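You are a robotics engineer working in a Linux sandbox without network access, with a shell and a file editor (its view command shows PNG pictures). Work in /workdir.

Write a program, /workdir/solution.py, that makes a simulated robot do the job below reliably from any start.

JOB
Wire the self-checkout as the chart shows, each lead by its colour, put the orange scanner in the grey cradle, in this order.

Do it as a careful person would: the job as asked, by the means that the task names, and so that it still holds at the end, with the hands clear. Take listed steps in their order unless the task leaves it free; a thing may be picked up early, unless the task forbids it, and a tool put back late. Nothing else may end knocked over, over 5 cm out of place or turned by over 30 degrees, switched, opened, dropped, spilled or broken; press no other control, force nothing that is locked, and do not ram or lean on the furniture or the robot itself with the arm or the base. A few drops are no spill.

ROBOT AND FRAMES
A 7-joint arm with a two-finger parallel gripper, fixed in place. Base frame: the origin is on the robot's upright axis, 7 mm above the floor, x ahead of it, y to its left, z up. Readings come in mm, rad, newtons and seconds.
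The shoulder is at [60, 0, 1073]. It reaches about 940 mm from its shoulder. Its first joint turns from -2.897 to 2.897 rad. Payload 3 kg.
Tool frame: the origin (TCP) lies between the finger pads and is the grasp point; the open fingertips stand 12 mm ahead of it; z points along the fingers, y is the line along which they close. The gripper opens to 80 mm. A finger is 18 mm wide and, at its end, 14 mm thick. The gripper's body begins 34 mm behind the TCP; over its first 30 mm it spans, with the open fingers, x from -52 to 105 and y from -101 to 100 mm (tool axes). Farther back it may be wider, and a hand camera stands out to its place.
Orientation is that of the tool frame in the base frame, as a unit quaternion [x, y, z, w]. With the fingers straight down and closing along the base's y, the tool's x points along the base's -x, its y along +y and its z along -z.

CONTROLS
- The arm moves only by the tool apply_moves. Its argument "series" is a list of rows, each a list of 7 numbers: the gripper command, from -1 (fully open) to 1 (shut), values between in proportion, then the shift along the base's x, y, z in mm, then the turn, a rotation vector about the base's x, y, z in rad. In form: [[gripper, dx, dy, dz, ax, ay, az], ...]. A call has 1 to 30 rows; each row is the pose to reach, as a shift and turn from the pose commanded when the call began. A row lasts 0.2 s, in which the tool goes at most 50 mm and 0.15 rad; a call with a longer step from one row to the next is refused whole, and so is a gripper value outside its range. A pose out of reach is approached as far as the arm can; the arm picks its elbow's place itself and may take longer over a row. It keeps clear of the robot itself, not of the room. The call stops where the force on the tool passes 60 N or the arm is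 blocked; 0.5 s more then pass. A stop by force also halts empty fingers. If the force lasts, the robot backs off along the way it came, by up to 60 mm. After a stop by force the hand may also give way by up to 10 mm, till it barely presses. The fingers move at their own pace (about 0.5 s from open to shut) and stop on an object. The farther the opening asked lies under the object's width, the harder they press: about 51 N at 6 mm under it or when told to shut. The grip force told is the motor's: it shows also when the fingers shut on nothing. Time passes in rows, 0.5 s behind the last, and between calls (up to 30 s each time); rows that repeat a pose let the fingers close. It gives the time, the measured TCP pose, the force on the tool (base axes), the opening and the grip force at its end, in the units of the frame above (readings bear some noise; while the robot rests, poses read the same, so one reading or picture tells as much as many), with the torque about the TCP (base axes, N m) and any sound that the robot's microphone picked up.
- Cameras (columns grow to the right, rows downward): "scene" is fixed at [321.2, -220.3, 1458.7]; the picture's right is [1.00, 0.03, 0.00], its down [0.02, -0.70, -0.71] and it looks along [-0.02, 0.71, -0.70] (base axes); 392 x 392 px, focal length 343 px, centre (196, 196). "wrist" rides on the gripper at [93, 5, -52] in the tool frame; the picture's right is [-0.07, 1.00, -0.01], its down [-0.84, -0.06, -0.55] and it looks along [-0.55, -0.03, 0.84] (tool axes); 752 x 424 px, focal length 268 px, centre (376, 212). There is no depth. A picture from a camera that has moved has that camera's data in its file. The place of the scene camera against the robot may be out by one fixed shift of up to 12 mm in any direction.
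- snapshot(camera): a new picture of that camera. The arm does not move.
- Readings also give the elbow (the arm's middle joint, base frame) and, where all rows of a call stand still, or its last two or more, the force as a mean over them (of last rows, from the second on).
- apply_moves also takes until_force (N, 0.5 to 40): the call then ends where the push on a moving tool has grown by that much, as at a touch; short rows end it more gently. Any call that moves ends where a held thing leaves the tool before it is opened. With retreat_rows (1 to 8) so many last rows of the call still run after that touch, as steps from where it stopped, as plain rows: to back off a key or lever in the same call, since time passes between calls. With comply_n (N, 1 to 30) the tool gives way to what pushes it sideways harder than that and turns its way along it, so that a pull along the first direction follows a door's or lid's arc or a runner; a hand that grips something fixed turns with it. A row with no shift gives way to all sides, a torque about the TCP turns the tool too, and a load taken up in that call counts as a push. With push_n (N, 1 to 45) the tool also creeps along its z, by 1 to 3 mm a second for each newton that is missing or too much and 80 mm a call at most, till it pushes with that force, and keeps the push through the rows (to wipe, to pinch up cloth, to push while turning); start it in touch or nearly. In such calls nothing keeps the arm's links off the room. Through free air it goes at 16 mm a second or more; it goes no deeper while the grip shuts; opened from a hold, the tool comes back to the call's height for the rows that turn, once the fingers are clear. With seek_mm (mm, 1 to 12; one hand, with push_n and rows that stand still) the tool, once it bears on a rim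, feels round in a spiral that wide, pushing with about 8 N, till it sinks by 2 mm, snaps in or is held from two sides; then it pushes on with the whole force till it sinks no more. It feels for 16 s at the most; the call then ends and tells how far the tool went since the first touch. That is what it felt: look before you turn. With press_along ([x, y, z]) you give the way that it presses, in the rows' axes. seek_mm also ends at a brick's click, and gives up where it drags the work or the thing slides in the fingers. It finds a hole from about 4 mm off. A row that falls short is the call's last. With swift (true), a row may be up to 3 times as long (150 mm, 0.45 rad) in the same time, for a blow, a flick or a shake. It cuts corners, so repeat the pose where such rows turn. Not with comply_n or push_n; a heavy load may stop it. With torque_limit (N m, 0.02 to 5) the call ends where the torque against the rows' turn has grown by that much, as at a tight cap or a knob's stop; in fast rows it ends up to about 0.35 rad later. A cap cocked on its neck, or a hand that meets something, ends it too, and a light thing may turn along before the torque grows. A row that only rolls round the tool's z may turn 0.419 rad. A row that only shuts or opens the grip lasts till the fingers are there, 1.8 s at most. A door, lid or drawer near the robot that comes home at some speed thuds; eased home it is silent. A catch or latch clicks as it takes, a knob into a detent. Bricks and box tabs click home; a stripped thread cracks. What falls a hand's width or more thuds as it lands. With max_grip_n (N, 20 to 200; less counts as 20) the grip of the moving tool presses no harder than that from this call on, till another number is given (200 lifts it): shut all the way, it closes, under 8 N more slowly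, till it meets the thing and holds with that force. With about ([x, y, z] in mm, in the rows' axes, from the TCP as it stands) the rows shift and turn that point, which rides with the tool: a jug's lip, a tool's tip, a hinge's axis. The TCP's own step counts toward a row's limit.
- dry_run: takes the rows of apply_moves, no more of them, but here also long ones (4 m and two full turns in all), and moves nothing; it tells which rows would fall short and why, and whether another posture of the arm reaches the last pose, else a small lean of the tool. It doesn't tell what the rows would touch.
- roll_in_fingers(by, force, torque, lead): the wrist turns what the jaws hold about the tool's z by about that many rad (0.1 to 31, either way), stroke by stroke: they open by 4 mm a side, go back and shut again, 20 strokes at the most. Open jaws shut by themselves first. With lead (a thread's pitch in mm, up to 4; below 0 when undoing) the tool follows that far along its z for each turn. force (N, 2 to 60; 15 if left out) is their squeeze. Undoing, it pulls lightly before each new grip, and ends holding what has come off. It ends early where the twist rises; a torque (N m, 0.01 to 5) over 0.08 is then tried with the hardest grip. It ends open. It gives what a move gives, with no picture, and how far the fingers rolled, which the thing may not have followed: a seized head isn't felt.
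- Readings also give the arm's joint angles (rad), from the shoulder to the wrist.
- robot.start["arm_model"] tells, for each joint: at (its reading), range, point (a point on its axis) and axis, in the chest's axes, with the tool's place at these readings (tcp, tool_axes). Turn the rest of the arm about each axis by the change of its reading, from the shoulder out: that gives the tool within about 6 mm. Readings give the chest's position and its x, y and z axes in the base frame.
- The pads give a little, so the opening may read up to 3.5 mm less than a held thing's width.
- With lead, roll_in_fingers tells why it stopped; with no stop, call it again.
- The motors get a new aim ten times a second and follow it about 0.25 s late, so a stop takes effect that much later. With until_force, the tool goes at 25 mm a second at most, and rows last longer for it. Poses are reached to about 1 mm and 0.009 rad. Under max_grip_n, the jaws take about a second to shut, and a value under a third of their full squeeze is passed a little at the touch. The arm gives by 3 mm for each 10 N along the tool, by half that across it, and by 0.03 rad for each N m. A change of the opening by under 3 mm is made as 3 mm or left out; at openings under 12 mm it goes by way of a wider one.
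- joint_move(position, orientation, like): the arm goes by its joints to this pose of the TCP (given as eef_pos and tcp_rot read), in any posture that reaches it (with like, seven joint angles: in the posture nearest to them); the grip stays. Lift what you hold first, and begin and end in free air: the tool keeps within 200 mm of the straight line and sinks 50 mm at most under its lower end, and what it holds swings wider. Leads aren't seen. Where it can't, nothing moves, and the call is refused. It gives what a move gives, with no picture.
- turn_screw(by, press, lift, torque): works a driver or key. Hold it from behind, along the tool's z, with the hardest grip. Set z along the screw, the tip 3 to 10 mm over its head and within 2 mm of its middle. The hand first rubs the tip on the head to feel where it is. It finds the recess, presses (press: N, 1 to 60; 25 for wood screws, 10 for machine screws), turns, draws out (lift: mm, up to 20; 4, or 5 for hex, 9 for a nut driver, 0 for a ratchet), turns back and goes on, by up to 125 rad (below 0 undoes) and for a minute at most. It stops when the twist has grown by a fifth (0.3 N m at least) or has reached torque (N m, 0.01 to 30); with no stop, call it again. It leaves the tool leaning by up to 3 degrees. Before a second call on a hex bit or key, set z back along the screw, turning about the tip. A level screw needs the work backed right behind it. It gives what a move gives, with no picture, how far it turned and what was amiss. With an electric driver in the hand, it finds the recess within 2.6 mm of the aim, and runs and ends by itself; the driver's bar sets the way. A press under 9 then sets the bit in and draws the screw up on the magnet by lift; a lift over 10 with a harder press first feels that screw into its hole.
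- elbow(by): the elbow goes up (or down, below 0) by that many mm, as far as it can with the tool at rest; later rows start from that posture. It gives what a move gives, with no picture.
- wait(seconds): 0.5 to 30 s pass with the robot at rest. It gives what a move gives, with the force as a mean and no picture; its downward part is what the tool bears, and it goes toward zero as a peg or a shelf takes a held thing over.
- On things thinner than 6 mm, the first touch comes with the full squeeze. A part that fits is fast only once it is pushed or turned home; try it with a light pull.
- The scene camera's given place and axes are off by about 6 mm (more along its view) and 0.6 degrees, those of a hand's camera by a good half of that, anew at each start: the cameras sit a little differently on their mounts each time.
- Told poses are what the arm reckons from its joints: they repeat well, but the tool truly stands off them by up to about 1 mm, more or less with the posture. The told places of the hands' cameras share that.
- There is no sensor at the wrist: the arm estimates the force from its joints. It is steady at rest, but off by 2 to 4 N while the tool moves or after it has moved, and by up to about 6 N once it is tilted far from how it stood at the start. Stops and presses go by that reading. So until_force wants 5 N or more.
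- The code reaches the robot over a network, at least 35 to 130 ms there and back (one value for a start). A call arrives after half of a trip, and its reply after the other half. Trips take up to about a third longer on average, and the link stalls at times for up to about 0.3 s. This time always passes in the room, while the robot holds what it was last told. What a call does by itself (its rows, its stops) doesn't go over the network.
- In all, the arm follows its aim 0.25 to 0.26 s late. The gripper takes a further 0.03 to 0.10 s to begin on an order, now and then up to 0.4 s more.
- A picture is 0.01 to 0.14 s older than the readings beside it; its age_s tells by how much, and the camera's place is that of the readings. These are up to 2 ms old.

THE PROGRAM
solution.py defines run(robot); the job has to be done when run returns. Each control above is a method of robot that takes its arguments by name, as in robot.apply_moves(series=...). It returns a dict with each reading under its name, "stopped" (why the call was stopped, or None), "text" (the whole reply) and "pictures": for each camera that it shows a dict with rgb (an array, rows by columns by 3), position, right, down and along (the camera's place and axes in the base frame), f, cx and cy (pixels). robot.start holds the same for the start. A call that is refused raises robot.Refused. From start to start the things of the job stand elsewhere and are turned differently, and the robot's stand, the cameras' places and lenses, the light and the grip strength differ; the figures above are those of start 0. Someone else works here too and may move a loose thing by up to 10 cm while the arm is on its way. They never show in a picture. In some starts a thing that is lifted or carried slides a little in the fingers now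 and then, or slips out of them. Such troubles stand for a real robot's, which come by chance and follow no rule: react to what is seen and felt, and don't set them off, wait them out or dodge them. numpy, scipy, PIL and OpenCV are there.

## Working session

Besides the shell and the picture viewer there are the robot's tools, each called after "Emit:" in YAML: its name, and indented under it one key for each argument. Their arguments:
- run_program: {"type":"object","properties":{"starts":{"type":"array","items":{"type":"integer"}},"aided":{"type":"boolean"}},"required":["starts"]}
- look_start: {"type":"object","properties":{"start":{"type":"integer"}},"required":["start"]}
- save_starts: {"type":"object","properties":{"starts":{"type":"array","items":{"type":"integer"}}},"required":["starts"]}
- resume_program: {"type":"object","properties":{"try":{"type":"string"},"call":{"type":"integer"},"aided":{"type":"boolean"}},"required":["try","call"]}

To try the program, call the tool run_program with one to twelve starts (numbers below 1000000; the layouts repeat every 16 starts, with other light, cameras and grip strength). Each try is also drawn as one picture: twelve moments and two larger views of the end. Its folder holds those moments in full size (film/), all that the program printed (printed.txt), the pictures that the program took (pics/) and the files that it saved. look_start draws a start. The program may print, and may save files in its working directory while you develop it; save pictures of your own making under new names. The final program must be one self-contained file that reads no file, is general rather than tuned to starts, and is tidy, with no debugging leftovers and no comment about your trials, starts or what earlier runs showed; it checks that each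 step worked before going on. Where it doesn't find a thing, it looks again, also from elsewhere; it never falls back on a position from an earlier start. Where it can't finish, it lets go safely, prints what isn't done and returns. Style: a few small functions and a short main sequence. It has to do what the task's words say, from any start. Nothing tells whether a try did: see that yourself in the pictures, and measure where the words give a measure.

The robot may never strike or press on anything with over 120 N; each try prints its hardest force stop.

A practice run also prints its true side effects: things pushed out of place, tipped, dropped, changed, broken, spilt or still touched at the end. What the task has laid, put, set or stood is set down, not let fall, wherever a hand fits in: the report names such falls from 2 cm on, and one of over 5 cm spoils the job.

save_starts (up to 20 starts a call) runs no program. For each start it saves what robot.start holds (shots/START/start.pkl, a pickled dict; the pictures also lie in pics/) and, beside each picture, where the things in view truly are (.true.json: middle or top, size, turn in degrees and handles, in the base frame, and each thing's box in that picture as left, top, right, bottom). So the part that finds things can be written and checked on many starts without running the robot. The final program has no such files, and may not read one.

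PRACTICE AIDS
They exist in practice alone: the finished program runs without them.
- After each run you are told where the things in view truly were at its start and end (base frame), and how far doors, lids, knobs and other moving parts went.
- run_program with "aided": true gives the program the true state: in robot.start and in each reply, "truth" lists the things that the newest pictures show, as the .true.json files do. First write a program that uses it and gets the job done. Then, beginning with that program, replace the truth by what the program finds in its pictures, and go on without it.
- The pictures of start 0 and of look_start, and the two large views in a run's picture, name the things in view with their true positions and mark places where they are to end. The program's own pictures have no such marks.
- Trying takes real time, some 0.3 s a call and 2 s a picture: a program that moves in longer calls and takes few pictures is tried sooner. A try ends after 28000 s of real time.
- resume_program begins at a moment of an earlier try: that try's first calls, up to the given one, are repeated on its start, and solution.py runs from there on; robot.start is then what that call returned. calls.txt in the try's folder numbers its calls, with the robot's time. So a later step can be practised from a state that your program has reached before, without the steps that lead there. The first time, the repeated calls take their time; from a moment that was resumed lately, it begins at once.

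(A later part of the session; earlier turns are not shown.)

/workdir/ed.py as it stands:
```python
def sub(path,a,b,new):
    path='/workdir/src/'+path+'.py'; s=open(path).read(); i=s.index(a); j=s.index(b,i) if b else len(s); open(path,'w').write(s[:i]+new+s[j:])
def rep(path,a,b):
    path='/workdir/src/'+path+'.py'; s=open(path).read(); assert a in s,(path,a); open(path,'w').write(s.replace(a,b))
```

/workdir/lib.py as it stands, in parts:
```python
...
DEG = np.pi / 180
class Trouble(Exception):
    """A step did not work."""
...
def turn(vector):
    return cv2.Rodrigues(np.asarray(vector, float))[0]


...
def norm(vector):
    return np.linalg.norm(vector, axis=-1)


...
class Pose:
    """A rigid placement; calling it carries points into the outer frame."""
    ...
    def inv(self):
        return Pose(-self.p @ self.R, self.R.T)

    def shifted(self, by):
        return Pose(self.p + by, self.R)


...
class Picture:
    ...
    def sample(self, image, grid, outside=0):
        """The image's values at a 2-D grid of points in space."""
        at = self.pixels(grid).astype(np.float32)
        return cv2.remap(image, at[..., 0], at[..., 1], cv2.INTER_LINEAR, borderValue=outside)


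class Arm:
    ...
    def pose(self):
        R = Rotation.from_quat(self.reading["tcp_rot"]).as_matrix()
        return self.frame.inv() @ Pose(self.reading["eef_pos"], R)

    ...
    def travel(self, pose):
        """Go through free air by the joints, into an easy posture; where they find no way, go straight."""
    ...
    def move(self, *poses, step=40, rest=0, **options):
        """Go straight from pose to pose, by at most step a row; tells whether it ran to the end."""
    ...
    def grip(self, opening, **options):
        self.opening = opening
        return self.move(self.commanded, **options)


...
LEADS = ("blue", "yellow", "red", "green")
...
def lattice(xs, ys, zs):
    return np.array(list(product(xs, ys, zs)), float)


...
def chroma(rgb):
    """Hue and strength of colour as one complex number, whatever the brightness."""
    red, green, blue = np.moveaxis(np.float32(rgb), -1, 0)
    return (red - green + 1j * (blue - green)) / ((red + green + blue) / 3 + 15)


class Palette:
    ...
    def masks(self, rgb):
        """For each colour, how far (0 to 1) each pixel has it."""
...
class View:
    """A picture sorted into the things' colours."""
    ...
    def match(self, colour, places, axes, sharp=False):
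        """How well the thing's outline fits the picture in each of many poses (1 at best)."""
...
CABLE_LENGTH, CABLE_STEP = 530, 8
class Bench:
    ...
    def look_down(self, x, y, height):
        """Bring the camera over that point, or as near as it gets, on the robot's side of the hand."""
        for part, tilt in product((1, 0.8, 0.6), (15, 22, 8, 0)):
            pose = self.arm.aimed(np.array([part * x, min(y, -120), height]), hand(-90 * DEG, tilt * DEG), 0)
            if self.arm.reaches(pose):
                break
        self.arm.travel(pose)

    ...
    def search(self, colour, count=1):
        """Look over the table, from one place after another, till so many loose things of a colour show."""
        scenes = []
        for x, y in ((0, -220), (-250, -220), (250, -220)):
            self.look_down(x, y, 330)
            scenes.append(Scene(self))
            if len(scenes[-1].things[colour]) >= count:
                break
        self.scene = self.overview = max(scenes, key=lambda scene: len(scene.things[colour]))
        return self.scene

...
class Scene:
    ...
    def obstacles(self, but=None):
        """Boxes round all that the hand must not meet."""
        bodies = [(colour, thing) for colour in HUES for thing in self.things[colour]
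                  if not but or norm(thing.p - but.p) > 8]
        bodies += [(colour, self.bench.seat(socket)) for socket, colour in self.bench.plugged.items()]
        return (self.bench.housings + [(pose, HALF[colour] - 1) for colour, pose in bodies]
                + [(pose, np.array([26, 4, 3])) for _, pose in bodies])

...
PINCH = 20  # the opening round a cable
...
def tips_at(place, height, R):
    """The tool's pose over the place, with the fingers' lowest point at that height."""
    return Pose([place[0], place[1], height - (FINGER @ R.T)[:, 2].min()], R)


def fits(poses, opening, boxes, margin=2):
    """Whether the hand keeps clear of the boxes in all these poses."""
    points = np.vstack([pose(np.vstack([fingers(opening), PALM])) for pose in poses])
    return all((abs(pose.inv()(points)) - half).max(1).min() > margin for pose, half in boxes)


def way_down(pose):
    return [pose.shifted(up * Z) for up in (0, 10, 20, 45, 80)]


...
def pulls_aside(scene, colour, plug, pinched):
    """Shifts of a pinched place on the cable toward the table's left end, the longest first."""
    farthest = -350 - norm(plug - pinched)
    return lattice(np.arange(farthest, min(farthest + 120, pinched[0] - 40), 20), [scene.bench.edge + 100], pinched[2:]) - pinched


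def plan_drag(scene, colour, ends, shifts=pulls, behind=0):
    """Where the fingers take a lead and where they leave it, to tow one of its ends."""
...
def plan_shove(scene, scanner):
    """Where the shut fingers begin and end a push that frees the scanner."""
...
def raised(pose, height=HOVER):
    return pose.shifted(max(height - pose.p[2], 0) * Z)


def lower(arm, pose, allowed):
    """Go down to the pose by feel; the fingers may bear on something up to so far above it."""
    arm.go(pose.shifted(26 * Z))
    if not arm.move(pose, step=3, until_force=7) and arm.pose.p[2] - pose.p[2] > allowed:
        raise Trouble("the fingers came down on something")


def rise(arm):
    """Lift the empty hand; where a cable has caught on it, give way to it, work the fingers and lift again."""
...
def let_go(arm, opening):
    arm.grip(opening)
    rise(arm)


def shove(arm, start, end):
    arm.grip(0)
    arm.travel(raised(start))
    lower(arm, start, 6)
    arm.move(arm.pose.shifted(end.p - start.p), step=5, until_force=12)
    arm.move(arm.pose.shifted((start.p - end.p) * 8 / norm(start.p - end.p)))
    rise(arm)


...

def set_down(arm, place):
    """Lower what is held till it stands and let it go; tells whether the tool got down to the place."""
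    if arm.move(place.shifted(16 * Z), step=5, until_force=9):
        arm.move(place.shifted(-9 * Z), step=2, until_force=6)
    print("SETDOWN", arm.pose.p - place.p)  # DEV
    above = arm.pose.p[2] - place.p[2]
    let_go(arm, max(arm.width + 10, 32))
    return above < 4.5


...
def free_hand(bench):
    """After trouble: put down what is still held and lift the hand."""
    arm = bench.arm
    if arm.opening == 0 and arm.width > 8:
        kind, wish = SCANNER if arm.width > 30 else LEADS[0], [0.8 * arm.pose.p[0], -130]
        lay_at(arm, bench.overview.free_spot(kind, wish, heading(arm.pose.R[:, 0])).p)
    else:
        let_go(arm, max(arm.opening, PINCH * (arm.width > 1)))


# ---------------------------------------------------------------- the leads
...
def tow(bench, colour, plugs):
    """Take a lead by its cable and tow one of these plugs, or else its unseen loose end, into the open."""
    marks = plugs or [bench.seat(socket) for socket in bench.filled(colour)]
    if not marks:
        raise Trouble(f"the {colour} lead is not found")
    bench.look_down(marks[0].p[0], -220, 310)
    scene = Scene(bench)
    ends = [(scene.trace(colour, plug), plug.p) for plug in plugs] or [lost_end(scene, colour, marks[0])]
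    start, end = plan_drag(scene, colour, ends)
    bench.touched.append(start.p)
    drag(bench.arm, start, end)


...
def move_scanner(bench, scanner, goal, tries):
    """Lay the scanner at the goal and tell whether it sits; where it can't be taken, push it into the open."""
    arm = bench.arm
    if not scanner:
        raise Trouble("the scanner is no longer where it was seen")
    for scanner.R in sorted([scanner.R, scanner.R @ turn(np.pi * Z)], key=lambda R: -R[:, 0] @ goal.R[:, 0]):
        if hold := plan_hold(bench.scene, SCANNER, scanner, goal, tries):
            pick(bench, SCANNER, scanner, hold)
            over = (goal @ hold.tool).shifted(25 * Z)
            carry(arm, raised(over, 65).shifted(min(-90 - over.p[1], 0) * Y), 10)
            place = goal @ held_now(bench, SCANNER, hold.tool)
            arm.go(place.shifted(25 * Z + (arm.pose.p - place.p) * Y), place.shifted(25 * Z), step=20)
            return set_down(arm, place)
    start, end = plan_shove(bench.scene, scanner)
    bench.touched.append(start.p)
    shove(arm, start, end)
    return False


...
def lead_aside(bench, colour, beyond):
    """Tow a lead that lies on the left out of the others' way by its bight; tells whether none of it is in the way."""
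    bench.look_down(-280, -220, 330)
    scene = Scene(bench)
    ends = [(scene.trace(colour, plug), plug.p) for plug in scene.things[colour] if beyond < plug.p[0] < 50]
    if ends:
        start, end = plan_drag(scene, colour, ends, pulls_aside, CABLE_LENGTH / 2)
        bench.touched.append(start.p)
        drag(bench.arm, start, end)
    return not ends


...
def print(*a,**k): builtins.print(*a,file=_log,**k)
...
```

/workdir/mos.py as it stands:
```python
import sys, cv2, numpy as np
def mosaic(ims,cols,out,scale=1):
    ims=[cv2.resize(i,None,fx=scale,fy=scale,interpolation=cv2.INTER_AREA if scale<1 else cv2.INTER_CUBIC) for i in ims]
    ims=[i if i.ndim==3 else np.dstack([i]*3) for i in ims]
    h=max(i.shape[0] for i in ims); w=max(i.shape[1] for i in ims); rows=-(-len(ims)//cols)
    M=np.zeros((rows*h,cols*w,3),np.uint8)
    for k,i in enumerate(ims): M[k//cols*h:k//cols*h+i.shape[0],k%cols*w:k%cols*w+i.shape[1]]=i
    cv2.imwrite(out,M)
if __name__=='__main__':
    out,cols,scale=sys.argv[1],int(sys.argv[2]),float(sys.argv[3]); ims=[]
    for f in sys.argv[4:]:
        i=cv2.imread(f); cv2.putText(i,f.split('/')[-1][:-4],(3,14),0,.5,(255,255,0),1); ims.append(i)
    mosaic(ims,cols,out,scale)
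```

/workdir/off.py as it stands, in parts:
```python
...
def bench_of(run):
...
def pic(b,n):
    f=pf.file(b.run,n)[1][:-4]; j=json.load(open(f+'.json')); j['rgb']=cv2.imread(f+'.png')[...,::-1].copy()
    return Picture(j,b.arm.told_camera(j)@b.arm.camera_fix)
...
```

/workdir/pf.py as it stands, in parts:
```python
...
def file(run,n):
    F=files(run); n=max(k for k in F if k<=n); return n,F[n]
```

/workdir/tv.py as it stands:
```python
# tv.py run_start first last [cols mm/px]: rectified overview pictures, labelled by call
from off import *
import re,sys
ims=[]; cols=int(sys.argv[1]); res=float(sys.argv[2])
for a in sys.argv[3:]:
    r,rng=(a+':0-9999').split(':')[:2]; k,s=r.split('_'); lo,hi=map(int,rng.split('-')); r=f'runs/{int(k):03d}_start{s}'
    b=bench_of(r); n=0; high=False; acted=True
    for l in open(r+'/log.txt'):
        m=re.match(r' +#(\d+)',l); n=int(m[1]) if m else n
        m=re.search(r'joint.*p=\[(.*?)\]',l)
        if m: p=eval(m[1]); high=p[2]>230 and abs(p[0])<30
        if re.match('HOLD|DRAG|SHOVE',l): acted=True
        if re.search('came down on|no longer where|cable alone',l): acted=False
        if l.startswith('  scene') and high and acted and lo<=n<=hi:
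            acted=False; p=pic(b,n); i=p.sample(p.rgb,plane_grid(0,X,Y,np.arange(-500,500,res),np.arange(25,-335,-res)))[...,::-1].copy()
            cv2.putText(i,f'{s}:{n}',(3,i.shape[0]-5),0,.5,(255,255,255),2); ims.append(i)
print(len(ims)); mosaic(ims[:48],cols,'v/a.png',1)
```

View /workdir/v/a.png

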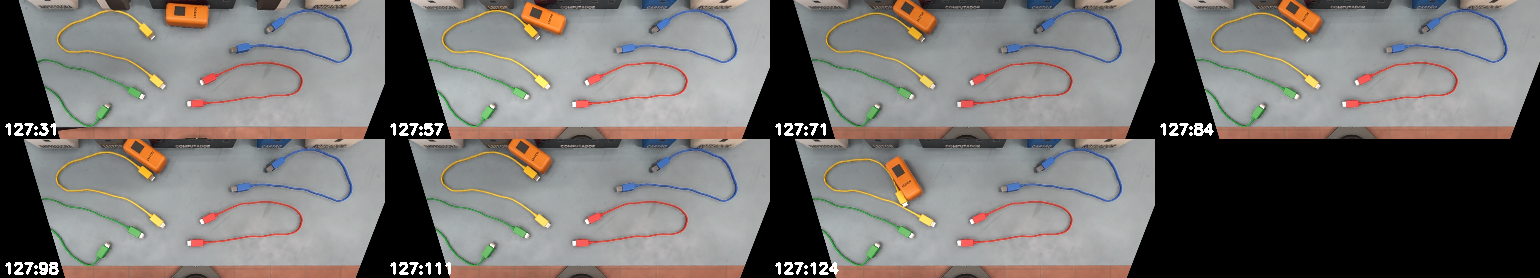

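```bash
cd /workdir && python3 - <<'E'
from ed import *
rep('e_bench','''        for x, y in ((0, -220), (-250, -220), (250, -220)):
            self.look_down(x, y, 330)''','''        for x in (0, 250, 450, -250, -450):
            self.look_down(x, -220, 330)''')
rep('f_plan','farthest = -350 - norm(plug - pinched)','farthest = max(-350 - norm(plug - pinched), -590)')
sub('g_act','def shove(arm','def set_down','''def unhook(bench):
    """Where the camera shows a cable hanging behind a finger's pad, lean the hand till it slides off."""
    arm, view, upright = bench.arm, bench.view(), bench.arm.pose
    close_by, inside = cv2.erode(sum(view.masks[colour] for colour in LEADS), np.ones((7, 7))), arm.width / 2
    for side in (-1, 1):
        ledge = upright(lattice(range(-9, 10, 3), side * (inside + np.arange(-4, 13, 2)), (-12, -16)))
        if view.picture.sample(close_by, ledge[None]).sum() > 3:
            print("UNHOOK", side, upright.p)  # DEV
            arm.grip(80)
            arm.move(upright @ Pose(R=turn(-side * 65 * DEG * X)), rest=3, until_force=15)
            arm.move(upright)


def shove(bench, start, end):
    arm = bench.arm
    bench.touched.append(start.p)
    arm.grip(0)
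    arm.travel(raised(start))
    lower(arm, start, 6)
    arm.move(arm.pose.shifted(end.p - start.p), step=5, until_force=12)
    arm.move(arm.pose.shifted((start.p - end.p) * 8 / norm(start.p - end.p)))
    rise(arm)


def drag(scene, start, end):
    """Pinch a cable, lift it over what lies about, and lay it down at the end or short of where it holds back."""
    arm = scene.bench.arm
    scene.bench.touched.append(start.p)
    arm.grip(PINCH)
    arm.travel(raised(start))
    lower(arm, start, 2.5)
    arm.grip(0)
    if not 1 < arm.width < 7:
        arm.grip(PINCH)
        raise Trouble("the fingers did not shut on the cable alone")
    shift = end.p - start.p
    lift, inward = (24 + norm(shift) ** 2 / 800) * Z, max(shift[1], 0) * Y
    if not arm.move(start.shifted(0.3 * shift + 0.6 * inward + lift), end.shifted(lift), step=5, until_force=12):
        print("CAUGHT")  # DEV
        end = tips_at(arm.pose.p - 20 * shift / norm(shift), 0.5, end.R)
    arm.move(end.shifted(3 * Z), step=5, until_force=7)
    let_go(arm, 60 if fits(way_down(end), 60, scene.obstacles()) else PINCH)
    unhook(scene.bench)


''')
rep('g_act','''    start, end = plan_drag(scene, colour, ends)
    bench.touched.append(start.p)
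    drag(bench.arm, start, end)''','''    drag(scene, *plan_drag(scene, colour, ends))''')
rep('g_act','''        start, end = plan_drag(scene, colour, ends, pulls_aside, CABLE_LENGTH / 2)
        bench.touched.append(start.p)
        drag(bench.arm, start, end)''','''        drag(scene, *plan_drag(scene, colour, ends, pulls_aside, CABLE_LENGTH / 2))''')
rep('g_act','''    start, end = plan_shove(bench.scene, scanner)
    bench.touched.append(start.p)
    shove(arm, start, end)''','''    shove(bench, *plan_shove(bench.scene, scanner))''')
rep('g_act','''        let_go(arm, max(arm.opening, PINCH * (arm.width > 1)))
''','''        let_go(arm, max(arm.opening, PINCH * (arm.width > 1)))
    unhook(bench)
''')
E
./mk; sed -i 's/HOOKED|CAUGHT/HOOKED|UNHOOK|CAUGHT/' st; cat sm | head -5 | cut -c1-300; sed -n 1,40p off.py
```

```text
#!/usr/bin/env python3
# compact story of runs
import sys,re
for run in sys.argv[1:]:
    out=[];n=0
# offline bench from a run's cal.pkl and pictures
from lib import *
import lib,pf,pickle,json,glob,types
from mos import mosaic
def bench_of(run):
    n=int(run.split('start')[1].split('_')[0]); f=f'shots/{n%16}/start.pkl'
    c=pickle.load(open(run+'/cal.pkl','rb')); fp,fR,cp,cR,S,table,hues,edge=c[:8]
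    st=c[8] if len(c)>8 else pickle.load(open(f,'rb'))
    arm=Arm(types.SimpleNamespace(start=st,truth=None)); arm.frame=Pose(fp,fR); arm.camera_fix=Pose(cp,cR)
    b=Bench.__new__(Bench); b.arm=arm; b.sockets=S; b.plugged={}; b.edge=edge; b.run=run
    b.housings=[(Pose([S[name][0],(front+back)/2,0]),np.array([half,(back-front)/2,top])) for name,half,front,back,top in HOUSINGS]
    b.palette=Palette.__new__(Palette); b.palette.table=table; b.palette.hues=hues
    return b
def pic(b,n):
    f=pf.file(b.run,n)[1][:-4]; j=json.load(open(f+'.json')); j['rgb']=cv2.imread(f+'.png')[...,::-1].copy()
    return Picture(j,b.arm.told_camera(j)@b.arm.camera_fix)
def scene_of(b,n):
    p=pic(b,n); b.arm.look=lambda:p; return Scene(b)
```

```bash
cd /workdir && cat > t20.py <<'E'
from off import *
import builtins
for run,ns,w in (('runs/036_start118',(101,113,131,145,159,436,444,529,554,200,243,355,371,386),20),('runs/043_start118',(7,),70),('runs/042_start118',(7,),70),('runs/044_start118',(2,9),80)):
    b=bench_of(run)
    for n in ns:
        p=pic(b,n); v=View(p,b.palette); up=p.pose@b.arm.camera_fix.inv()@b.arm.mount.inv()
        cb=cv2.erode(sum(v.masks[c] for c in LEADS),np.ones((7,7)))
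        builtins.print(n,[round(float(p.sample(cb,up(lattice(range(-9,10,3),s*(w/2+np.arange(-4,13,2)),(-12,-16)))[None]).sum()),1) for s in (-1,1)],end='; ')
    builtins.print()
E
python3 t20.py
```

```text
101 [6.3, 0.3]; 113 [0.0, 8.6]; 131 [0.0, 5.0]; 145 [0.0, 5.6]; 159 [4.2, 0.0]; 436 [0.0, 5.9]; 444 [0.0, 9.9]; 529 [5.6, 0.0]; 554 [2.0, 0.0]; 200 [0.0, 0.0]; 243 [0.0, 0.0]; 355 [0.0, 0.0]; 371 [0.0, 0.0]; 386 [0.0, 0.0]; 
7 [0.0, 3.3]; 
7 [1.0, 1.8]; 
2 [0.0, 4.9]; 9 [0.0, 0.0]; 
```

```bash
cd /workdir && python3 - <<'E'
from ed import *
rep('g_act','ledge[None]).sum() > 3:','ledge[None]).sum() > 2:')
E
./mk; python3 -m pyflakes solution.py 2>&1 | head
```

```text
python3.13: No module named pyflakes
```

Emit:
run_program:
  starts: [134,140,130,131,129,137,141,132,128,136]
  aided: true

```text
start 134: the program ran to its end; ended at 1662 s after 926 calls; force stops 0; side effects: none; picture: runs/045_start134/film.png
truly, at the start (base frame, mm): red lead middle [456.0, -209.0, 750.0]; red plug middle [443.0, -57.0, 752.0], turned -5.0 degrees; red plug middle [498.0, -62.0, 752.0], turned -6.0 degrees; yellow lead middle [466.0, 295.0, 749.0]; yellow plug middle [505.0, 133.0, 752.0], turned -132.0 degrees; yellow plug middle [553.0, 194.0, 752.0], turned -176.0 degrees; green lead middle [415.0, 137.0, 750.0]; green plug middle [403.0, -30.0, 752.0], turned 164.0 degrees; green plug middle [400.0, 13.0, 752.0], turned 172.0 degrees; blue lead middle [474.0, -290.0, 751.0]; blue plug middle [545.0, -179.0, 755.0], turned -17.0 degrees; blue plug middle [571.0, -162.0, 753.0], turned -26.0 degrees; orange scanner middle [585.0, -30.0, 759.0], turned -163.0 degrees; grey cradle top [691.0, 207.0, 792.0], turned -91.0 degrees
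truly, at the end (base frame, mm): red lead middle [496.0, 142.0, 755.0]; red plug middle [611.0, 351.0, 776.0], turned -87.0 degrees; red plug middle [432.0, -97.0, 755.0], turned 172.0 degrees; yellow lead middle [478.0, 83.0, 758.0]; yellow plug middle [607.0, 46.0, 776.0], turned -87.0 degrees; yellow plug middle [610.0, 207.0, 776.0], turned -88.0 degrees; green lead middle [470.0, -76.0, 761.0]; green plug middle [605.0, -192.0, 776.0], turned -93.0 degrees; green plug middle [607.0, -32.0, 776.0], turned -91.0 degrees; blue lead middle [498.0, -149.0, 757.0]; blue plug middle [607.0, -71.0, 776.0], turned -93.0 degrees; blue plug middle [605.0, -336.0, 776.0], turned -93.0 degrees; orange scanner middle [692.0, 208.0, 805.0], turned -89.0 degrees; grey cradle top [691.0, 207.0, 792.0], turned -91.0 degrees
RESULT 6 True

start 140: the program ran to its end; ended at 719 s after 364 calls; force stops 0; side effects: none; picture: runs/045_start140/film.png
truly, at the start (base frame, mm): red lead middle [555.0, 191.0, 740.0]; red plug middle [433.0, 230.0, 743.0], turned 50.0 degrees; red plug middle [420.0, 298.0, 743.0], turned 56.0 degrees; yellow lead middle [245.0, 682.0, 740.0]; yellow plug middle [276.0, 527.0, 743.0], turned -139.0 degrees; yellow plug middle [366.0, 586.0, 743.0], turned -173.0 degrees; green lead middle [98.0, 559.0, 740.0]; green plug middle [194.0, 426.0, 743.0], turned -144.0 degrees; green plug middle [231.0, 510.0, 743.0], turned -150.0 degrees; blue lead middle [629.0, 270.0, 740.0]; blue plug middle [522.0, 363.0, 744.0], turned 12.0 degrees; blue plug middle [571.0, 428.0, 744.0], turned 32.0 degrees; orange scanner middle [335.0, 384.0, 750.0], turned 85.0 degrees; grey cradle top [370.0, 732.0, 783.0], turned -43.0 degrees
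truly, at the end (base frame, mm): red lead middle [212.0, 582.0, 749.0]; red plug middle [209.0, 772.0, 766.0], turned -42.0 degrees; red plug middle [400.0, 590.0, 767.0], turned -44.0 degrees; yellow lead middle [284.0, 503.0, 748.0]; yellow plug middle [430.0, 563.0, 767.0], turned -43.0 degrees; yellow plug middle [314.0, 673.0, 767.0], turned -43.0 degrees; green lead middle [462.0, 337.0, 748.0]; green plug middle [604.0, 398.0, 767.0], turned -44.0 degrees; green plug middle [489.0, 508.0, 767.0], turned -43.0 degrees; blue lead middle [534.0, 306.0, 752.0]; blue plug middle [519.0, 482.0, 767.0], turned 137.0 degrees; blue plug middle [711.0, 300.0, 767.0], turned 135.0 degrees; orange scanner middle [373.0, 733.0, 796.0], turned 137.0 degrees; grey cradle top [370.0, 732.0, 783.0], turned -43.0 degrees
RESULT 8 True

start 130: the program ran to its end; ended at 806 s after 412 calls; force stops 0; side effects: none; picture: runs/045_start130/film.png
truly, at the start (base frame, mm): red lead middle [595.0, 132.0, 743.0]; red plug middle [477.0, 138.0, 747.0], turned 96.0 degrees; red plug middle [449.0, 231.0, 747.0], turned 54.0 degrees; yellow lead middle [240.0, 551.0, 743.0]; yellow plug middle [340.0, 425.0, 747.0], turned -137.0 degrees; yellow plug middle [332.0, 455.0, 747.0], turned -119.0 degrees; green lead middle [245.0, 370.0, 744.0]; green plug middle [352.0, 243.0, 747.0], turned -164.0 degrees; green plug middle [311.0, 270.0, 747.0], turned -133.0 degrees; blue lead middle [613.0, 162.0, 745.0]; blue plug middle [518.0, 213.0, 748.0], turned 8.0 degrees; blue plug middle [508.0, 307.0, 748.0], turned 46.0 degrees; orange scanner middle [427.0, 347.0, 754.0], turned -10.0 degrees; grey cradle top [393.0, 634.0, 787.0], turned -40.0 degrees
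truly, at the end (base frame, mm): red lead middle [296.0, 492.0, 754.0]; red plug middle [229.0, 664.0, 771.0], turned -39.0 degrees; red plug middle [432.0, 495.0, 771.0], turned -41.0 degrees; yellow lead middle [293.0, 430.0, 750.0]; yellow plug middle [463.0, 469.0, 770.0], turned -41.0 degrees; yellow plug middle [340.0, 571.0, 770.0], turned -40.0 degrees; green lead middle [496.0, 260.0, 753.0]; green plug middle [649.0, 316.0, 771.0], turned -40.0 degrees; green plug middle [525.0, 418.0, 770.0], turned -41.0 degrees; blue lead middle [576.0, 202.0, 751.0]; blue plug middle [557.0, 394.0, 771.0], turned -39.0 degrees; blue plug middle [761.0, 225.0, 771.0], turned -40.0 degrees; orange scanner middle [394.0, 634.0, 800.0], turned 140.0 degrees; grey cradle top [393.0, 634.0, 787.0], turned -40.0 degrees; wiring chart middle [693.0, 653.0, 865.0], turned -36.0 degrees
RESULT 8 True

start 131: the program ran to its end; ended at 1576 s after 846 calls; force stops 0; side effects: none; picture: runs/045_start131/film.png
truly, at the start (base frame, mm): red lead middle [575.0, 148.0, 747.0]; red plug middle [463.0, 203.0, 748.0], turned 82.0 degrees; red plug middle [471.0, 279.0, 748.0], turned 32.0 degrees; yellow lead middle [399.0, 634.0, 744.0]; yellow plug middle [370.0, 497.0, 748.0], turned 140.0 degrees; yellow plug middle [464.0, 496.0, 748.0], turned -173.0 degrees; green lead middle [226.0, 479.0, 744.0]; green plug middle [322.0, 368.0, 748.0], turned -114.0 degrees; green plug middle [357.0, 405.0, 748.0], turned -114.0 degrees; blue lead middle [665.0, 154.0, 746.0]; blue plug middle [584.0, 265.0, 749.0], turned -31.0 degrees; blue plug middle [640.0, 304.0, 749.0], turned 48.0 degrees; orange scanner middle [511.0, 361.0, 755.0], turned 128.0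 degrees; grey cradle top [534.0, 649.0, 788.0], turned -51.0 degrees
truly, at the end (base frame, mm): red lead middle [453.0, 435.0, 760.0]; red plug middle [545.0, 503.0, 771.0], turned -47.0 degrees; red plug middle [303.0, 477.0, 751.0], turned 7.0 degrees; yellow lead middle [424.0, 430.0, 754.0]; yellow plug middle [570.0, 472.0, 771.0], turned -47.0 degrees; yellow plug middle [470.0, 598.0, 771.0], turned -51.0 degrees; green lead middle [552.0, 263.0, 752.0]; green plug middle [718.0, 286.0, 771.0], turned -55.0 degrees; green plug middle [619.0, 410.0, 770.0], turned -51.0 degrees; blue lead middle [624.0, 191.0, 752.0]; blue plug middle [645.0, 380.0, 772.0], turned -51.0 degrees; blue plug middle [811.0, 174.0, 772.0], turned -52.0 degrees; orange scanner middle [535.0, 649.0, 801.0], turned 129.0 degrees; grey cradle top [534.0, 649.0, 788.0], turned -51.0 degrees
RESULT 7 True

start 129: the program ran to its end; ended at 960 s after 532 calls; force stops 1, the hardest at 60 N; side effects: none; picture: runs/045_start129/film.png
truly, at the start (base frame, mm): red lead middle [572.0, 84.0, 743.0]; red plug middle [457.0, 189.0, 745.0], turned 30.0 degrees; red plug middle [505.0, 216.0, 745.0], turned 31.0 degrees; yellow lead middle [232.0, 486.0, 744.0]; yellow plug middle [377.0, 410.0, 745.0], turned -94.0 degrees; yellow plug middle [378.0, 492.0, 745.0], turned -103.0 degrees; green lead middle [166.0, 466.0, 745.0]; green plug middle [209.0, 305.0, 745.0], turned -164.0 degrees; green plug middle [216.0, 360.0, 747.0], turned 168.0 degrees; blue lead middle [502.0, 152.0, 742.0]; blue plug middle [358.0, 210.0, 746.0], turned 58.0 degrees; blue plug middle [387.0, 256.0, 746.0], turned 58.0 degrees; orange scanner middle [542.0, 300.0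, 752.0], turned 29.0 degrees; grey cradle top [415.0, 578.0, 785.0], turned -44.0 degrees
truly, at the end (base frame, mm): red lead middle [256.0, 431.0, 751.0]; red plug middle [254.0, 620.0, 769.0], turned -44.0 degrees; red plug middle [444.0, 437.0, 769.0], turned -46.0 degrees; yellow lead middle [319.0, 373.0, 751.0]; yellow plug middle [474.0, 409.0, 769.0], turned 135.0 degrees; yellow plug middle [358.0, 520.0, 769.0], turned 136.0 degrees; green lead middle [465.0, 300.0, 759.0]; green plug middle [645.0, 243.0, 769.0], turned -48.0 degrees; green plug middle [530.0, 354.0, 769.0], turned -48.0 degrees; blue lead middle [563.0, 136.0, 750.0]; blue plug middle [562.0, 327.0, 769.0], turned -44.0 degrees; blue plug middle [753.0, 144.0, 769.0], turned -45.0 degrees; orange scanner middle [413.0, 578.0, 798.0], turned 136.0 degrees; grey cradle top [415.0, 578.0, 785.0], turned -44.0 degrees
RESULT 8 True

start 137: the program ran to its end; ended at 1112 s after 579 calls; force stops 0; side effects: none; picture: runs/045_start137/film.png
truly, at the start (base frame, mm): red lead middle [375.0, 205.0, 745.0]; red plug middle [246.0, 282.0, 748.0], turned 33.0 degrees; red plug middle [290.0, 336.0, 748.0], turned 47.0 degrees; yellow lead middle [111.0, 583.0, 746.0]; yellow plug middle [203.0, 423.0, 748.0], turned -142.0 degrees; yellow plug middle [233.0, 564.0, 748.0], turned -171.0 degrees; green lead middle [146.0, 508.0, 745.0]; green plug middle [272.0, 449.0, 748.0], turned -144.0 degrees; green plug middle [279.0, 482.0, 748.0], turned -131.0 degrees; blue lead middle [392.0, 270.0, 745.0]; blue plug middle [251.0, 336.0, 749.0], turned 55.0 degrees; blue plug middle [283.0, 381.0, 749.0], turned 55.0 degrees; orange scanner middle [325.0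, 522.0, 755.0], turned -130.0 degrees; grey cradle top [305.0, 691.0, 788.0], turned -43.0 degrees
truly, at the end (base frame, mm): red lead middle [164.0, 529.0, 755.0]; red plug middle [145.0, 729.0, 772.0], turned -39.0 degrees; red plug middle [336.0, 549.0, 772.0], turned -43.0 degrees; yellow lead middle [205.0, 473.0, 753.0]; yellow plug middle [365.0, 522.0, 771.0], turned -44.0 degrees; yellow plug middle [249.0, 631.0, 771.0], turned -44.0 degrees; green lead middle [415.0, 288.0, 752.0]; green plug middle [540.0, 356.0, 772.0], turned -42.0 degrees; green plug middle [424.0, 467.0, 772.0], turned -44.0 degrees; blue lead middle [456.0, 249.0, 753.0]; blue plug middle [454.0, 440.0, 772.0], turned -43.0 degrees; blue plug middle [646.0, 258.0, 772.0], turned -44.0 degrees; orange scanner middle [307.0, 690.0, 801.0], turned -44.0 degrees; grey cradle top [305.0, 691.0, 788.0], turned -43.0 degrees
RESULT 8 True

start 141: the program crashed; ended at 184 s after 93 calls; force stops 0; side effects: none; picture: runs/045_start141/film.png
truly, at the start (base frame, mm): red lead middle [495.0, 313.0, 741.0]; red plug middle [345.0, 346.0, 744.0], turned 67.0 degrees; red plug middle [367.0, 396.0, 744.0], turned 67.0 degrees; yellow lead middle [158.0, 689.0, 740.0]; yellow plug middle [285.0, 596.0, 744.0], turned -132.0 degrees; yellow plug middle [290.0, 634.0, 744.0], turned -130.0 degrees; green lead middle [150.0, 583.0, 740.0]; green plug middle [260.0, 451.0, 744.0], turned -107.0 degrees; green plug middle [243.0, 536.0, 744.0], turned -141.0 degrees; blue lead middle [570.0, 318.0, 743.0]; blue plug middle [471.0, 395.0, 745.0], turned 25.0 degrees; blue plug middle [494.0, 472.0, 745.0], turned 10.0 degrees; orange scanner middle [426.0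, 494.0, 751.0], turned 112.0 degrees; grey cradle top [428.0, 752.0, 784.0], turned -49.0 degrees
truly, at the end (base frame, mm): red lead middle [495.0, 313.0, 741.0]; red plug middle [345.0, 346.0, 744.0], turned 67.0 degrees; red plug middle [367.0, 396.0, 744.0], turned 67.0 degrees; yellow lead middle [162.0, 698.0, 740.0]; yellow plug middle [284.0, 596.0, 744.0], turned -130.0 degrees; yellow plug middle [290.0, 634.0, 744.0], turned -129.0 degrees; green lead middle [55.0, 763.0, 742.0]; green plug middle [148.0, 623.0, 744.0], turned -124.0 degrees; green plug middle [117.0, 679.0, 744.0], turned -146.0 degrees; blue lead middle [570.0, 318.0, 743.0]; blue plug middle [471.0, 395.0, 745.0], turned 25.0 degrees; blue plug middle [494.0, 472.0, 745.0], turned 10.0 degrees; orange scanner middle [660.0, 32.0, 751.0], turned 41.0 degrees; grey cradle top [428.0, 752.0, 784.0], turned -49.0 degrees
Traceback (most recent call last):
  File "solution.py", line 1345, in run
    make_room(bench)
    ~~~~~~~~~^^^^^^^
  File "solution.py", line 1309, in make_room
    any(attempt(bench, lead_aside, bench.wiring["card terminal"], x) for x in (-330, -290, -250))
    ~~~^^^^^^^^^^^^^^^^^^^^^^^^^^^^^^^^^^^^^^^^^^^^^^^^^^^^^^^^^^^^^^^^^^^^^^^^^^^^^^^^^^^^^^^^^^
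  File "solution.py", line 1309, in <genexpr>
    any(attempt(bench, lead_aside, bench.wiring["card terminal"], x) for x in (-330, -290, -250))
        ~~~~~~~^^^^^^^^^^^^^^^^^^^^^^^^^^^^^^^^^^^^^^^^^^^^^^^^^^^^^
  File "solution.py", line 1274, in attempt
    return action(bench, *arguments)
  File "solution.py", line 1297, in lead_aside
    drag(scene, *plan_drag(scene, colour, ends, pulls_aside, CABLE_LENGTH / 2))
                 ~~~~~~~~~^^^^^^^^^^^^^^^^^^^^^^^^^^^^^^^^^^^^^^^^^^^^^^^^^^^^
  File "solution.py", line 846, in plan_drag
    for shift, start in product(starts and shifts(scene, colour, plug, spot.p), starts):
                                           ~~~~~~^^^^^^^^^^^^^^^^^^^^^^^^^^^^^
  File "solution.py", line 835, in pulls_aside
    return lattice(np.arange(farthest, min(farthest + 120, pinched[0] - 40), 20), [scene.bench.edge + 100], pinched[2:]) - pinched
           ~~~~~~~~~~~~~~~~~~~~~~~~~~~~~~~~~~~~~~~~~~~~~~~~~~~~~~~~~~~~~~~~~~~~~~~~~~~~~~~~~~~~~~~~~~~~~~~~~~~~~~~~~~~~~~^~~~~~~~~
ValueError: operands could not be broadcast together with shapes (0,) (3,)

start 132: the program ran to its end; ended at 759 s after 410 calls; force stops 0; side effects: none; picture: runs/045_start132/film.png
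truly, at the start (base frame, mm): red lead middle [539.0, 70.0, 742.0]; red plug middle [409.0, 158.0, 746.0], turned 63.0 degrees; red plug middle [483.0, 213.0, 746.0], turned 35.0 degrees; yellow lead middle [236.0, 594.0, 742.0]; yellow plug middle [330.0, 465.0, 746.0], turned -127.0 degrees; yellow plug middle [341.0, 503.0, 746.0], turned -158.0 degrees; green lead middle [90.0, 557.0, 742.0]; green plug middle [166.0, 416.0, 746.0], turned -146.0 degrees; green plug middle [223.0, 490.0, 746.0], turned -109.0 degrees; blue lead middle [725.0, 203.0, 763.0]; blue plug middle [559.0, 221.0, 747.0], turned 76.0 degrees; blue plug middle [626.0, 233.0, 747.0], turned 133.0 degrees; orange scanner middle [358.0, 396.0, 753.0], turned 111.0 degrees; grey cradle top [419.0, 657.0, 786.0], turned -50.0 degrees
truly, at the end (base frame, mm): red lead middle [246.0, 527.0, 752.0]; red plug middle [264.0, 716.0, 770.0], turned -49.0 degrees; red plug middle [433.0, 513.0, 770.0], turned -50.0 degrees; yellow lead middle [298.0, 448.0, 750.0]; yellow plug middle [459.0, 482.0, 769.0], turned -50.0 degrees; yellow plug middle [356.0, 605.0, 769.0], turned -50.0 degrees; green lead middle [461.0, 256.0, 751.0]; green plug middle [613.0, 298.0, 770.0], turned -51.0 degrees; green plug middle [511.0, 421.0, 770.0], turned -50.0 degrees; blue lead middle [624.0, 219.0, 758.0]; blue plug middle [707.0, 187.0, 770.0], turned -50.0 degrees; blue plug middle [538.0, 391.0, 770.0], turned -49.0 degrees; orange scanner middle [421.0, 656.0, 799.0], turned 130.0 degrees; grey cradle top [419.0, 657.0, 786.0], turned -50.0 degrees; wiring chart middle [731.0, 585.0, 881.0], turned -53.0 degrees
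RESULT 8 True

start 128: the program ran to its end; ended at 760 s after 374 calls; force stops 0; side effects: none; picture: runs/045_start128/film.png
truly, at the start (base frame, mm): red lead middle [428.0, 97.0, 733.0]; red plug middle [331.0, 230.0, 739.0], turned 34.0 degrees; red plug middle [414.0, 240.0, 739.0], turned 15.0 degrees; yellow lead middle [85.0, 654.0, 736.0]; yellow plug middle [196.0, 591.0, 739.0], turned -145.0 degrees; yellow plug middle [243.0, 604.0, 739.0], turned -112.0 degrees; green lead middle [200.0, 607.0, 737.0]; green plug middle [288.0, 484.0, 739.0], turned -132.0 degrees; green plug middle [325.0, 525.0, 739.0], turned -132.0 degrees; blue lead middle [592.0, 294.0, 736.0]; blue plug middle [450.0, 341.0, 740.0], turned 77.0 degrees; blue plug middle [471.0, 388.0, 740.0], turned 83.0 degrees; orange scanner middle [365.0, 386.0, 746.0], turned -47.0 degrees; grey cradle top [360.0, 698.0, 779.0], turned -47.0 degrees
truly, at the end (base frame, mm): red lead middle [258.0, 537.0, 752.0]; red plug middle [202.0, 746.0, 763.0], turned -42.0 degrees; red plug middle [383.0, 554.0, 763.0], turned -46.0 degrees; yellow lead middle [243.0, 490.0, 744.0]; yellow plug middle [301.0, 642.0, 763.0], turned 133.0 degrees; yellow plug middle [409.0, 526.0, 763.0], turned 129.0 degrees; green lead middle [394.0, 348.0, 746.0]; green plug middle [575.0, 350.0, 763.0], turned -47.0 degrees; green plug middle [464.0, 467.0, 764.0], turned -47.0 degrees; blue lead middle [479.0, 256.0, 744.0]; blue plug middle [494.0, 439.0, 763.0], turned -46.0 degrees; blue plug middle [675.0, 246.0, 763.0], turned -47.0 degrees; orange scanner middle [361.0, 698.0, 792.0], turned -47.0 degrees; grey cradle top [360.0, 698.0, 779.0], turned -47.0 degrees
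RESULT 8 True

start 136: the program ran to its end; ended at 857 s after 446 calls; force stops 0; side effects: none; picture: runs/045_start136/film.png
truly, at the start (base frame, mm): red lead middle [571.0, 252.0, 744.0]; red plug middle [435.0, 309.0, 747.0], turned 74.0 degrees; red plug middle [457.0, 352.0, 747.0], turned 65.0 degrees; yellow lead middle [150.0, 714.0, 744.0]; yellow plug middle [308.0, 642.0, 747.0], turned -78.0 degrees; yellow plug middle [270.0, 729.0, 747.0], turned -140.0 degrees; green lead middle [98.0, 707.0, 745.0]; green plug middle [154.0, 585.0, 747.0], turned -111.0 degrees; green plug middle [210.0, 592.0, 748.0], turned -166.0 degrees; blue lead middle [625.0, 368.0, 744.0]; blue plug middle [461.0, 401.0, 748.0], turned 89.0 degrees; blue plug middle [540.0, 477.0, 748.0], turned 90.0 degrees; orange scanner middle [419.0, 519.0, 754.0], turned 125.0 degrees; grey cradle top [404.0, 787.0, 787.0], turned -46.0 degrees
truly, at the end (base frame, mm): red lead middle [308.0, 621.0, 759.0]; red plug middle [246.0, 833.0, 771.0], turned -42.0 degrees; red plug middle [429.0, 641.0, 772.0], turned -40.0 degrees; yellow lead middle [297.0, 571.0, 751.0]; yellow plug middle [457.0, 615.0, 771.0], turned -46.0 degrees; yellow plug middle [346.0, 730.0, 771.0], turned -46.0 degrees; green lead middle [475.0, 391.0, 753.0]; green plug middle [623.0, 441.0, 771.0], turned -45.0 degrees; green plug middle [512.0, 557.0, 772.0], turned -46.0 degrees; blue lead middle [526.0, 351.0, 752.0]; blue plug middle [542.0, 530.0, 771.0], turned -45.0 degrees; blue plug middle [725.0, 339.0, 771.0], turned -47.0 degrees; orange scanner middle [406.0, 787.0, 800.0], turned 134.0 degrees
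RESULT 8 True
```

```bash
cd /workdir; ./st runs/045*
```

```text
128: oDg Dy U Dy U y+ y+ r+ r+ Db U b+ b+ g+ g+ o=8 True
129: S oDg U Dy y+ y+ r- R+ r+ Db !(blue lead) !(blue lead) Db b+ b- <#373 STOP> R+ g- R+ g+ o!(measured one)) o!(the fingers) o=8 True
130: oDg U Dy U y+ y+ r+ r+ b+ b!(on something) U b+ g!(measured one)) g+ gW19 !(green thing) U Dg g+ o=8 True
131: oDg U y+ Dy y+ r!(tool got)) r+ r+ bW21 !(blue thing) bW21 !(blue thing) Db b+ Db b!(measured one)) Db C U b<#362 pop> !(tool got) <#364 pop> U r+ rW19 !(red thing) rW19 !(red thing) Dr rW20 !(red thing) U rW20 !(red thing) U rW20 !(red thing) U Dr rW20 !(red thing) U rW20 !(red thing) U rW20 !(red thing) U F Db !(cable alone) F Db U b+ g+ Dg g+ rW20 !(red thing) U U rW21 !(red thing) U U Dr U rW20 !(red thing) U U rW20 !(red thing) U Dr U o=7 True
132: oDg Dy y+ y+ r+ r+ b+ b+ g+ g+ o!(measured one) o!(measured one) o=8 True
134: S S oDg Dy y- R+ y+ Dr r+ !(red lead) !(red lead) !(red lead) !(red lead) Dr r- - !(port 1) rW12 !(red thing) rW12 !(red thing) rW12 !(red thing) rW12 !(red thing) Db b- R- + b- R- !(tool got)) !(blue lead) !(blue lead) !(blue lead) !(blue lead) !(blue lead) !(blue lead) !(blue lead) !(blue lead) !(blue lead) g- R+ g+ rW22 !(red thing) U U Dr rW12 !(red thing) rW12 !(red thing) rW12 !(red thing) Dr !(blue lead) !(blue lead) !(blue lead) !(blue lead) !(blue lead) !(blue lead) o=6 True
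136: oDg !(cable alone) Dg U Dy !(cable alone) Dy y+ F Dy y+ r+ r+ Db b+ b+ g+ g!(tool got) Dg g+ o=8 True
137: S S oDg y+ Dy y+ r+ r- R+ b+ b+ g+ gW12 !(green thing) gW12 !(green thing) Dg !(cable alone) U Dg Dg gW13 !(green thing) gW13 !(green thing) Dg U gW21 !(green thing) gW21 !(green thing) Dg g+ o=8 True
140: oDg Dy y+ y+ r+ r+ Db U b+ b+ g+ g+ o=8 True
141: o!(measured one)) oDg 
```

```bash
cd /workdir && grep -h -B3 "Trying.*measured one" runs/045_start132/log.txt runs/045_start130/log.txt | sed -E 's/t=[0-9.]+ \([0-9.]+\) //; s/apply //; s/,//g' | cut -c1-260; grep -l "measured one" runs/*/log.txt | tr '\n' ' '; python3 - <<'E'
import re,glob,cv2,pf
from mos import mosaic
ims=[]
for r in sorted(glob.glob('runs/045_*')):
    L=open(r+'/log.txt').read().split('\n'); seen=set()
    for l in L:
        m=re.match(r'\s+#(\d+) snap',l)
        if m: n=int(m[1])
        if l.startswith('UNHOOK') and n not in seen and len(seen)<5:
            seen.add(n); i=cv2.imread(pf.file(r,n)[1])[200:,200:560].copy(); cv2.putText(i,f'{r[14:]}:{n} {l[7:9]}',(3,24),0,.8,(255,255,255),2); ims.append(i)
mosaic(ims,7,'v/a.png',0.6)
E
```

```text
   #360 p=[515.6 -232.3 25.6] F=[-1.4 1.9 3.8] r= w=43.5/54.9 {} 1
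   #361 p=[516.0 -232.1 60.3] F=[-1.5 3.1 -0.6] r= w=43.5/55.9 {} 3
   #362 p=[448.6 -218.5 60.9] F=[0.5 2.0 3.0] r= w=0.0/37.8 {'until_force': 35} 30 stopped in row 5: the held thing left the tool; the commanded pose is now the measured one
Trying again: the carrying was stopped in row 5: the held thing left the tool; the commanded pose is now the measured one
--
   #379 p=[463.6 -221.5 25.6] F=[-0.4 1.0 6.1] r= w=43.5/55.2 {} 1
   #380 p=[463.1 -221.5 61.3] F=[-0.9 1.8 0.6] r= w=43.5/55.0 {} 3
   #381 p=[349.3 -199.0 62.8] F=[-1.3 1.7 1.7] r= w=0.0/33.5 {'until_force': 35} 30 stopped in row 7: the held thing left the tool; the commanded pose is now the measured one
Trying again: the carrying was stopped in row 7: the held thing left the tool; the commanded pose is now the measured one
--
   #287 p=[-232.2 -208.0 18.4] F=[1.2 -0.5 0.1] r= w=21.5/0.0 {'max_grip_n': 200} 1
   #288 p=[-232.2 -208.0 18.4] F=[1.0 -0.2 0.0] r= w=17.0/36.9 {} 1
   #289 p=[-231.8 -208.4 53.1] F=[0.2 -0.2 -0.5] r= w=0.0/25.8 {} 3 stopped in row 3: the held thing left the tool; the commanded pose is now the measured one
Trying again: a move ended early (stopped in row 3: the held thing left the tool; the commanded pose is now the measured one)
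runs/006_start15/log.txt runs/010_start39/log.txt runs/012_start34/log.txt runs/012_start37/log.txt runs/012_start39/log.txt runs/013_start34/log.txt runs/013_start37/log.txt runs/013_start39/log.txt runs/014_start48/log.txt runs/014_start49/log.txt runs/014_start51/log.txt runs/014_start55/log.txt runs/015_start49/log.txt runs/023_start33/log.txt runs/023_start53/log.txt runs/023_start57/log.txt runs/023_start58/log.txt runs/023_start59/log.txt runs/023_start60/log.txt runs/023_start61/log.txt runs/023_start62/log.txt runs/023_start71/log.txt runs/024_start62/log.txt runs/025_start62/log.txt runs/028_start65/log.txt runs/028_start67/log.txt runs/028_start78/log.txt runs/028_start89/log.txt runs/030_start105/log.txt runs/030_start74/log.txt runs/030_start77/log.txt runs/030_start88/log.txt runs/031_start102/log.txt runs/031_start82/log.txt runs/031_start85/log.txt runs/031_start87/log.txt runs/036_start98/log.txt runs/045_start129/log.txt runs/045_start130/log.txt runs/045_start131/log.txt runs/045_start132/log.txt runs/045_start141/log.txt 
```

View /workdir/v/a.png

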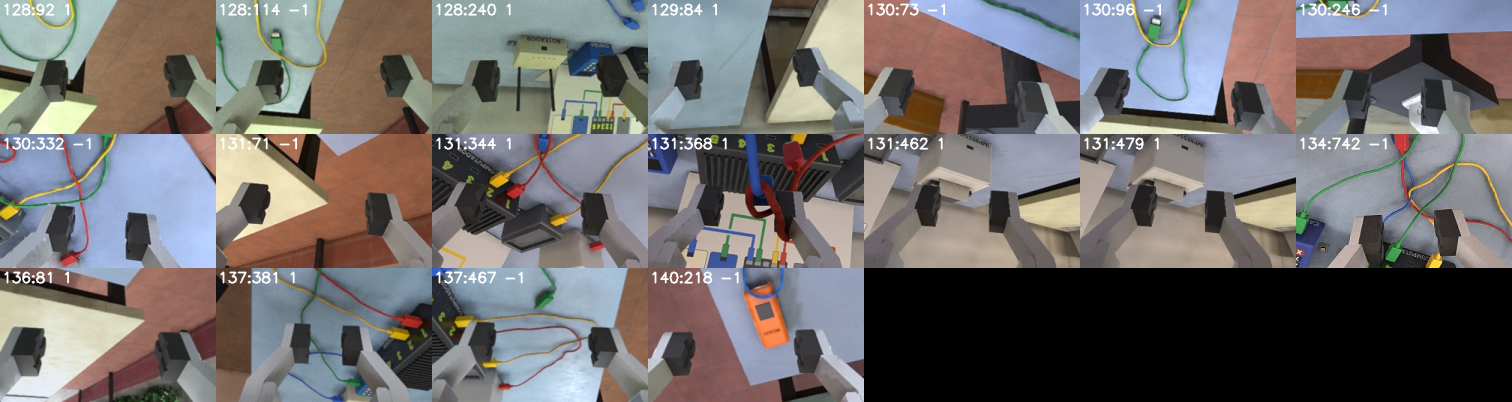

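```bash
cd /workdir && cat > t20.py <<'E'
from off import *
import builtins,re
def test(run,n,w):
    b=bench_of(run); p=pic(b,n); up=p.pose@b.arm.camera_fix.inv()@b.arm.mount.inv(); out=[]
    for th in (0.55,0.65):
        cb=cv2.erode(np.float32(abs(chroma(p.rgb))>th),np.ones((7,7)))
        out.append(max(round(float(p.sample(cb,up(lattice(range(-9,10,3),s*(w/2+np.arange(-4,13,2)),(-12,-16)))[None]).sum())) for s in (-1,1)))
    builtins.print(run[14:],n,*out,end='; ')
for run,ns,w in (('runs/036_start118',(101,113,131,145,159,436,444,529,554),20),('runs/043_start118',(7,),70),('runs/044_start118',(2,),80)):
    for n in ns: test(run,n,w)
builtins.print()
for r in sorted(glob.glob('runs/045_*')):
    seen=set()
    for l in open(r+'/log.txt'):
        if m:=re.match(r'\s+#(\d+) snap',l): n=int(m[1])
        if m:=re.search(r' w=([\d.]+)',l): w=float(m[1])
        if l.startswith('UNHOOK') and n not in seen: seen.add(n); test(r,n,w)
E
python3 t20.py; python3 tv.py 4 2.6 45_131:150-800
```

```text
118 101 6 5; 118 113 9 8; 118 131 5 5; 118 145 6 5; 118 159 4 3; 118 436 1 0; 118 444 6 1; 118 529 3 2; 118 554 0 0; 118 7 2 0; 118 2 1 0; 
128 92 3 0; 128 114 0 0; 128 240 0 0; 129 84 0 0; 130 73 10 6; 130 96 0 0; 130 246 0 0; 130 332 8 7; 131 71 34 0; 131 344 4 4; 131 368 5 5; 131 462 0 0; 131 479 0 0; 131 496 0 0; 131 529 0 0; 131 546 0 0; 131 563 0 0; 131 606 0 0; 131 717 0 0; 131 737 0 0; 131 760 0 0; 131 777 0 0; 131 797 0 0; 131 816 0 0; 134 742 5 1; 136 81 0 0; 137 381 3 2; 137 467 0 0; 140 218 0 0; 31
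```

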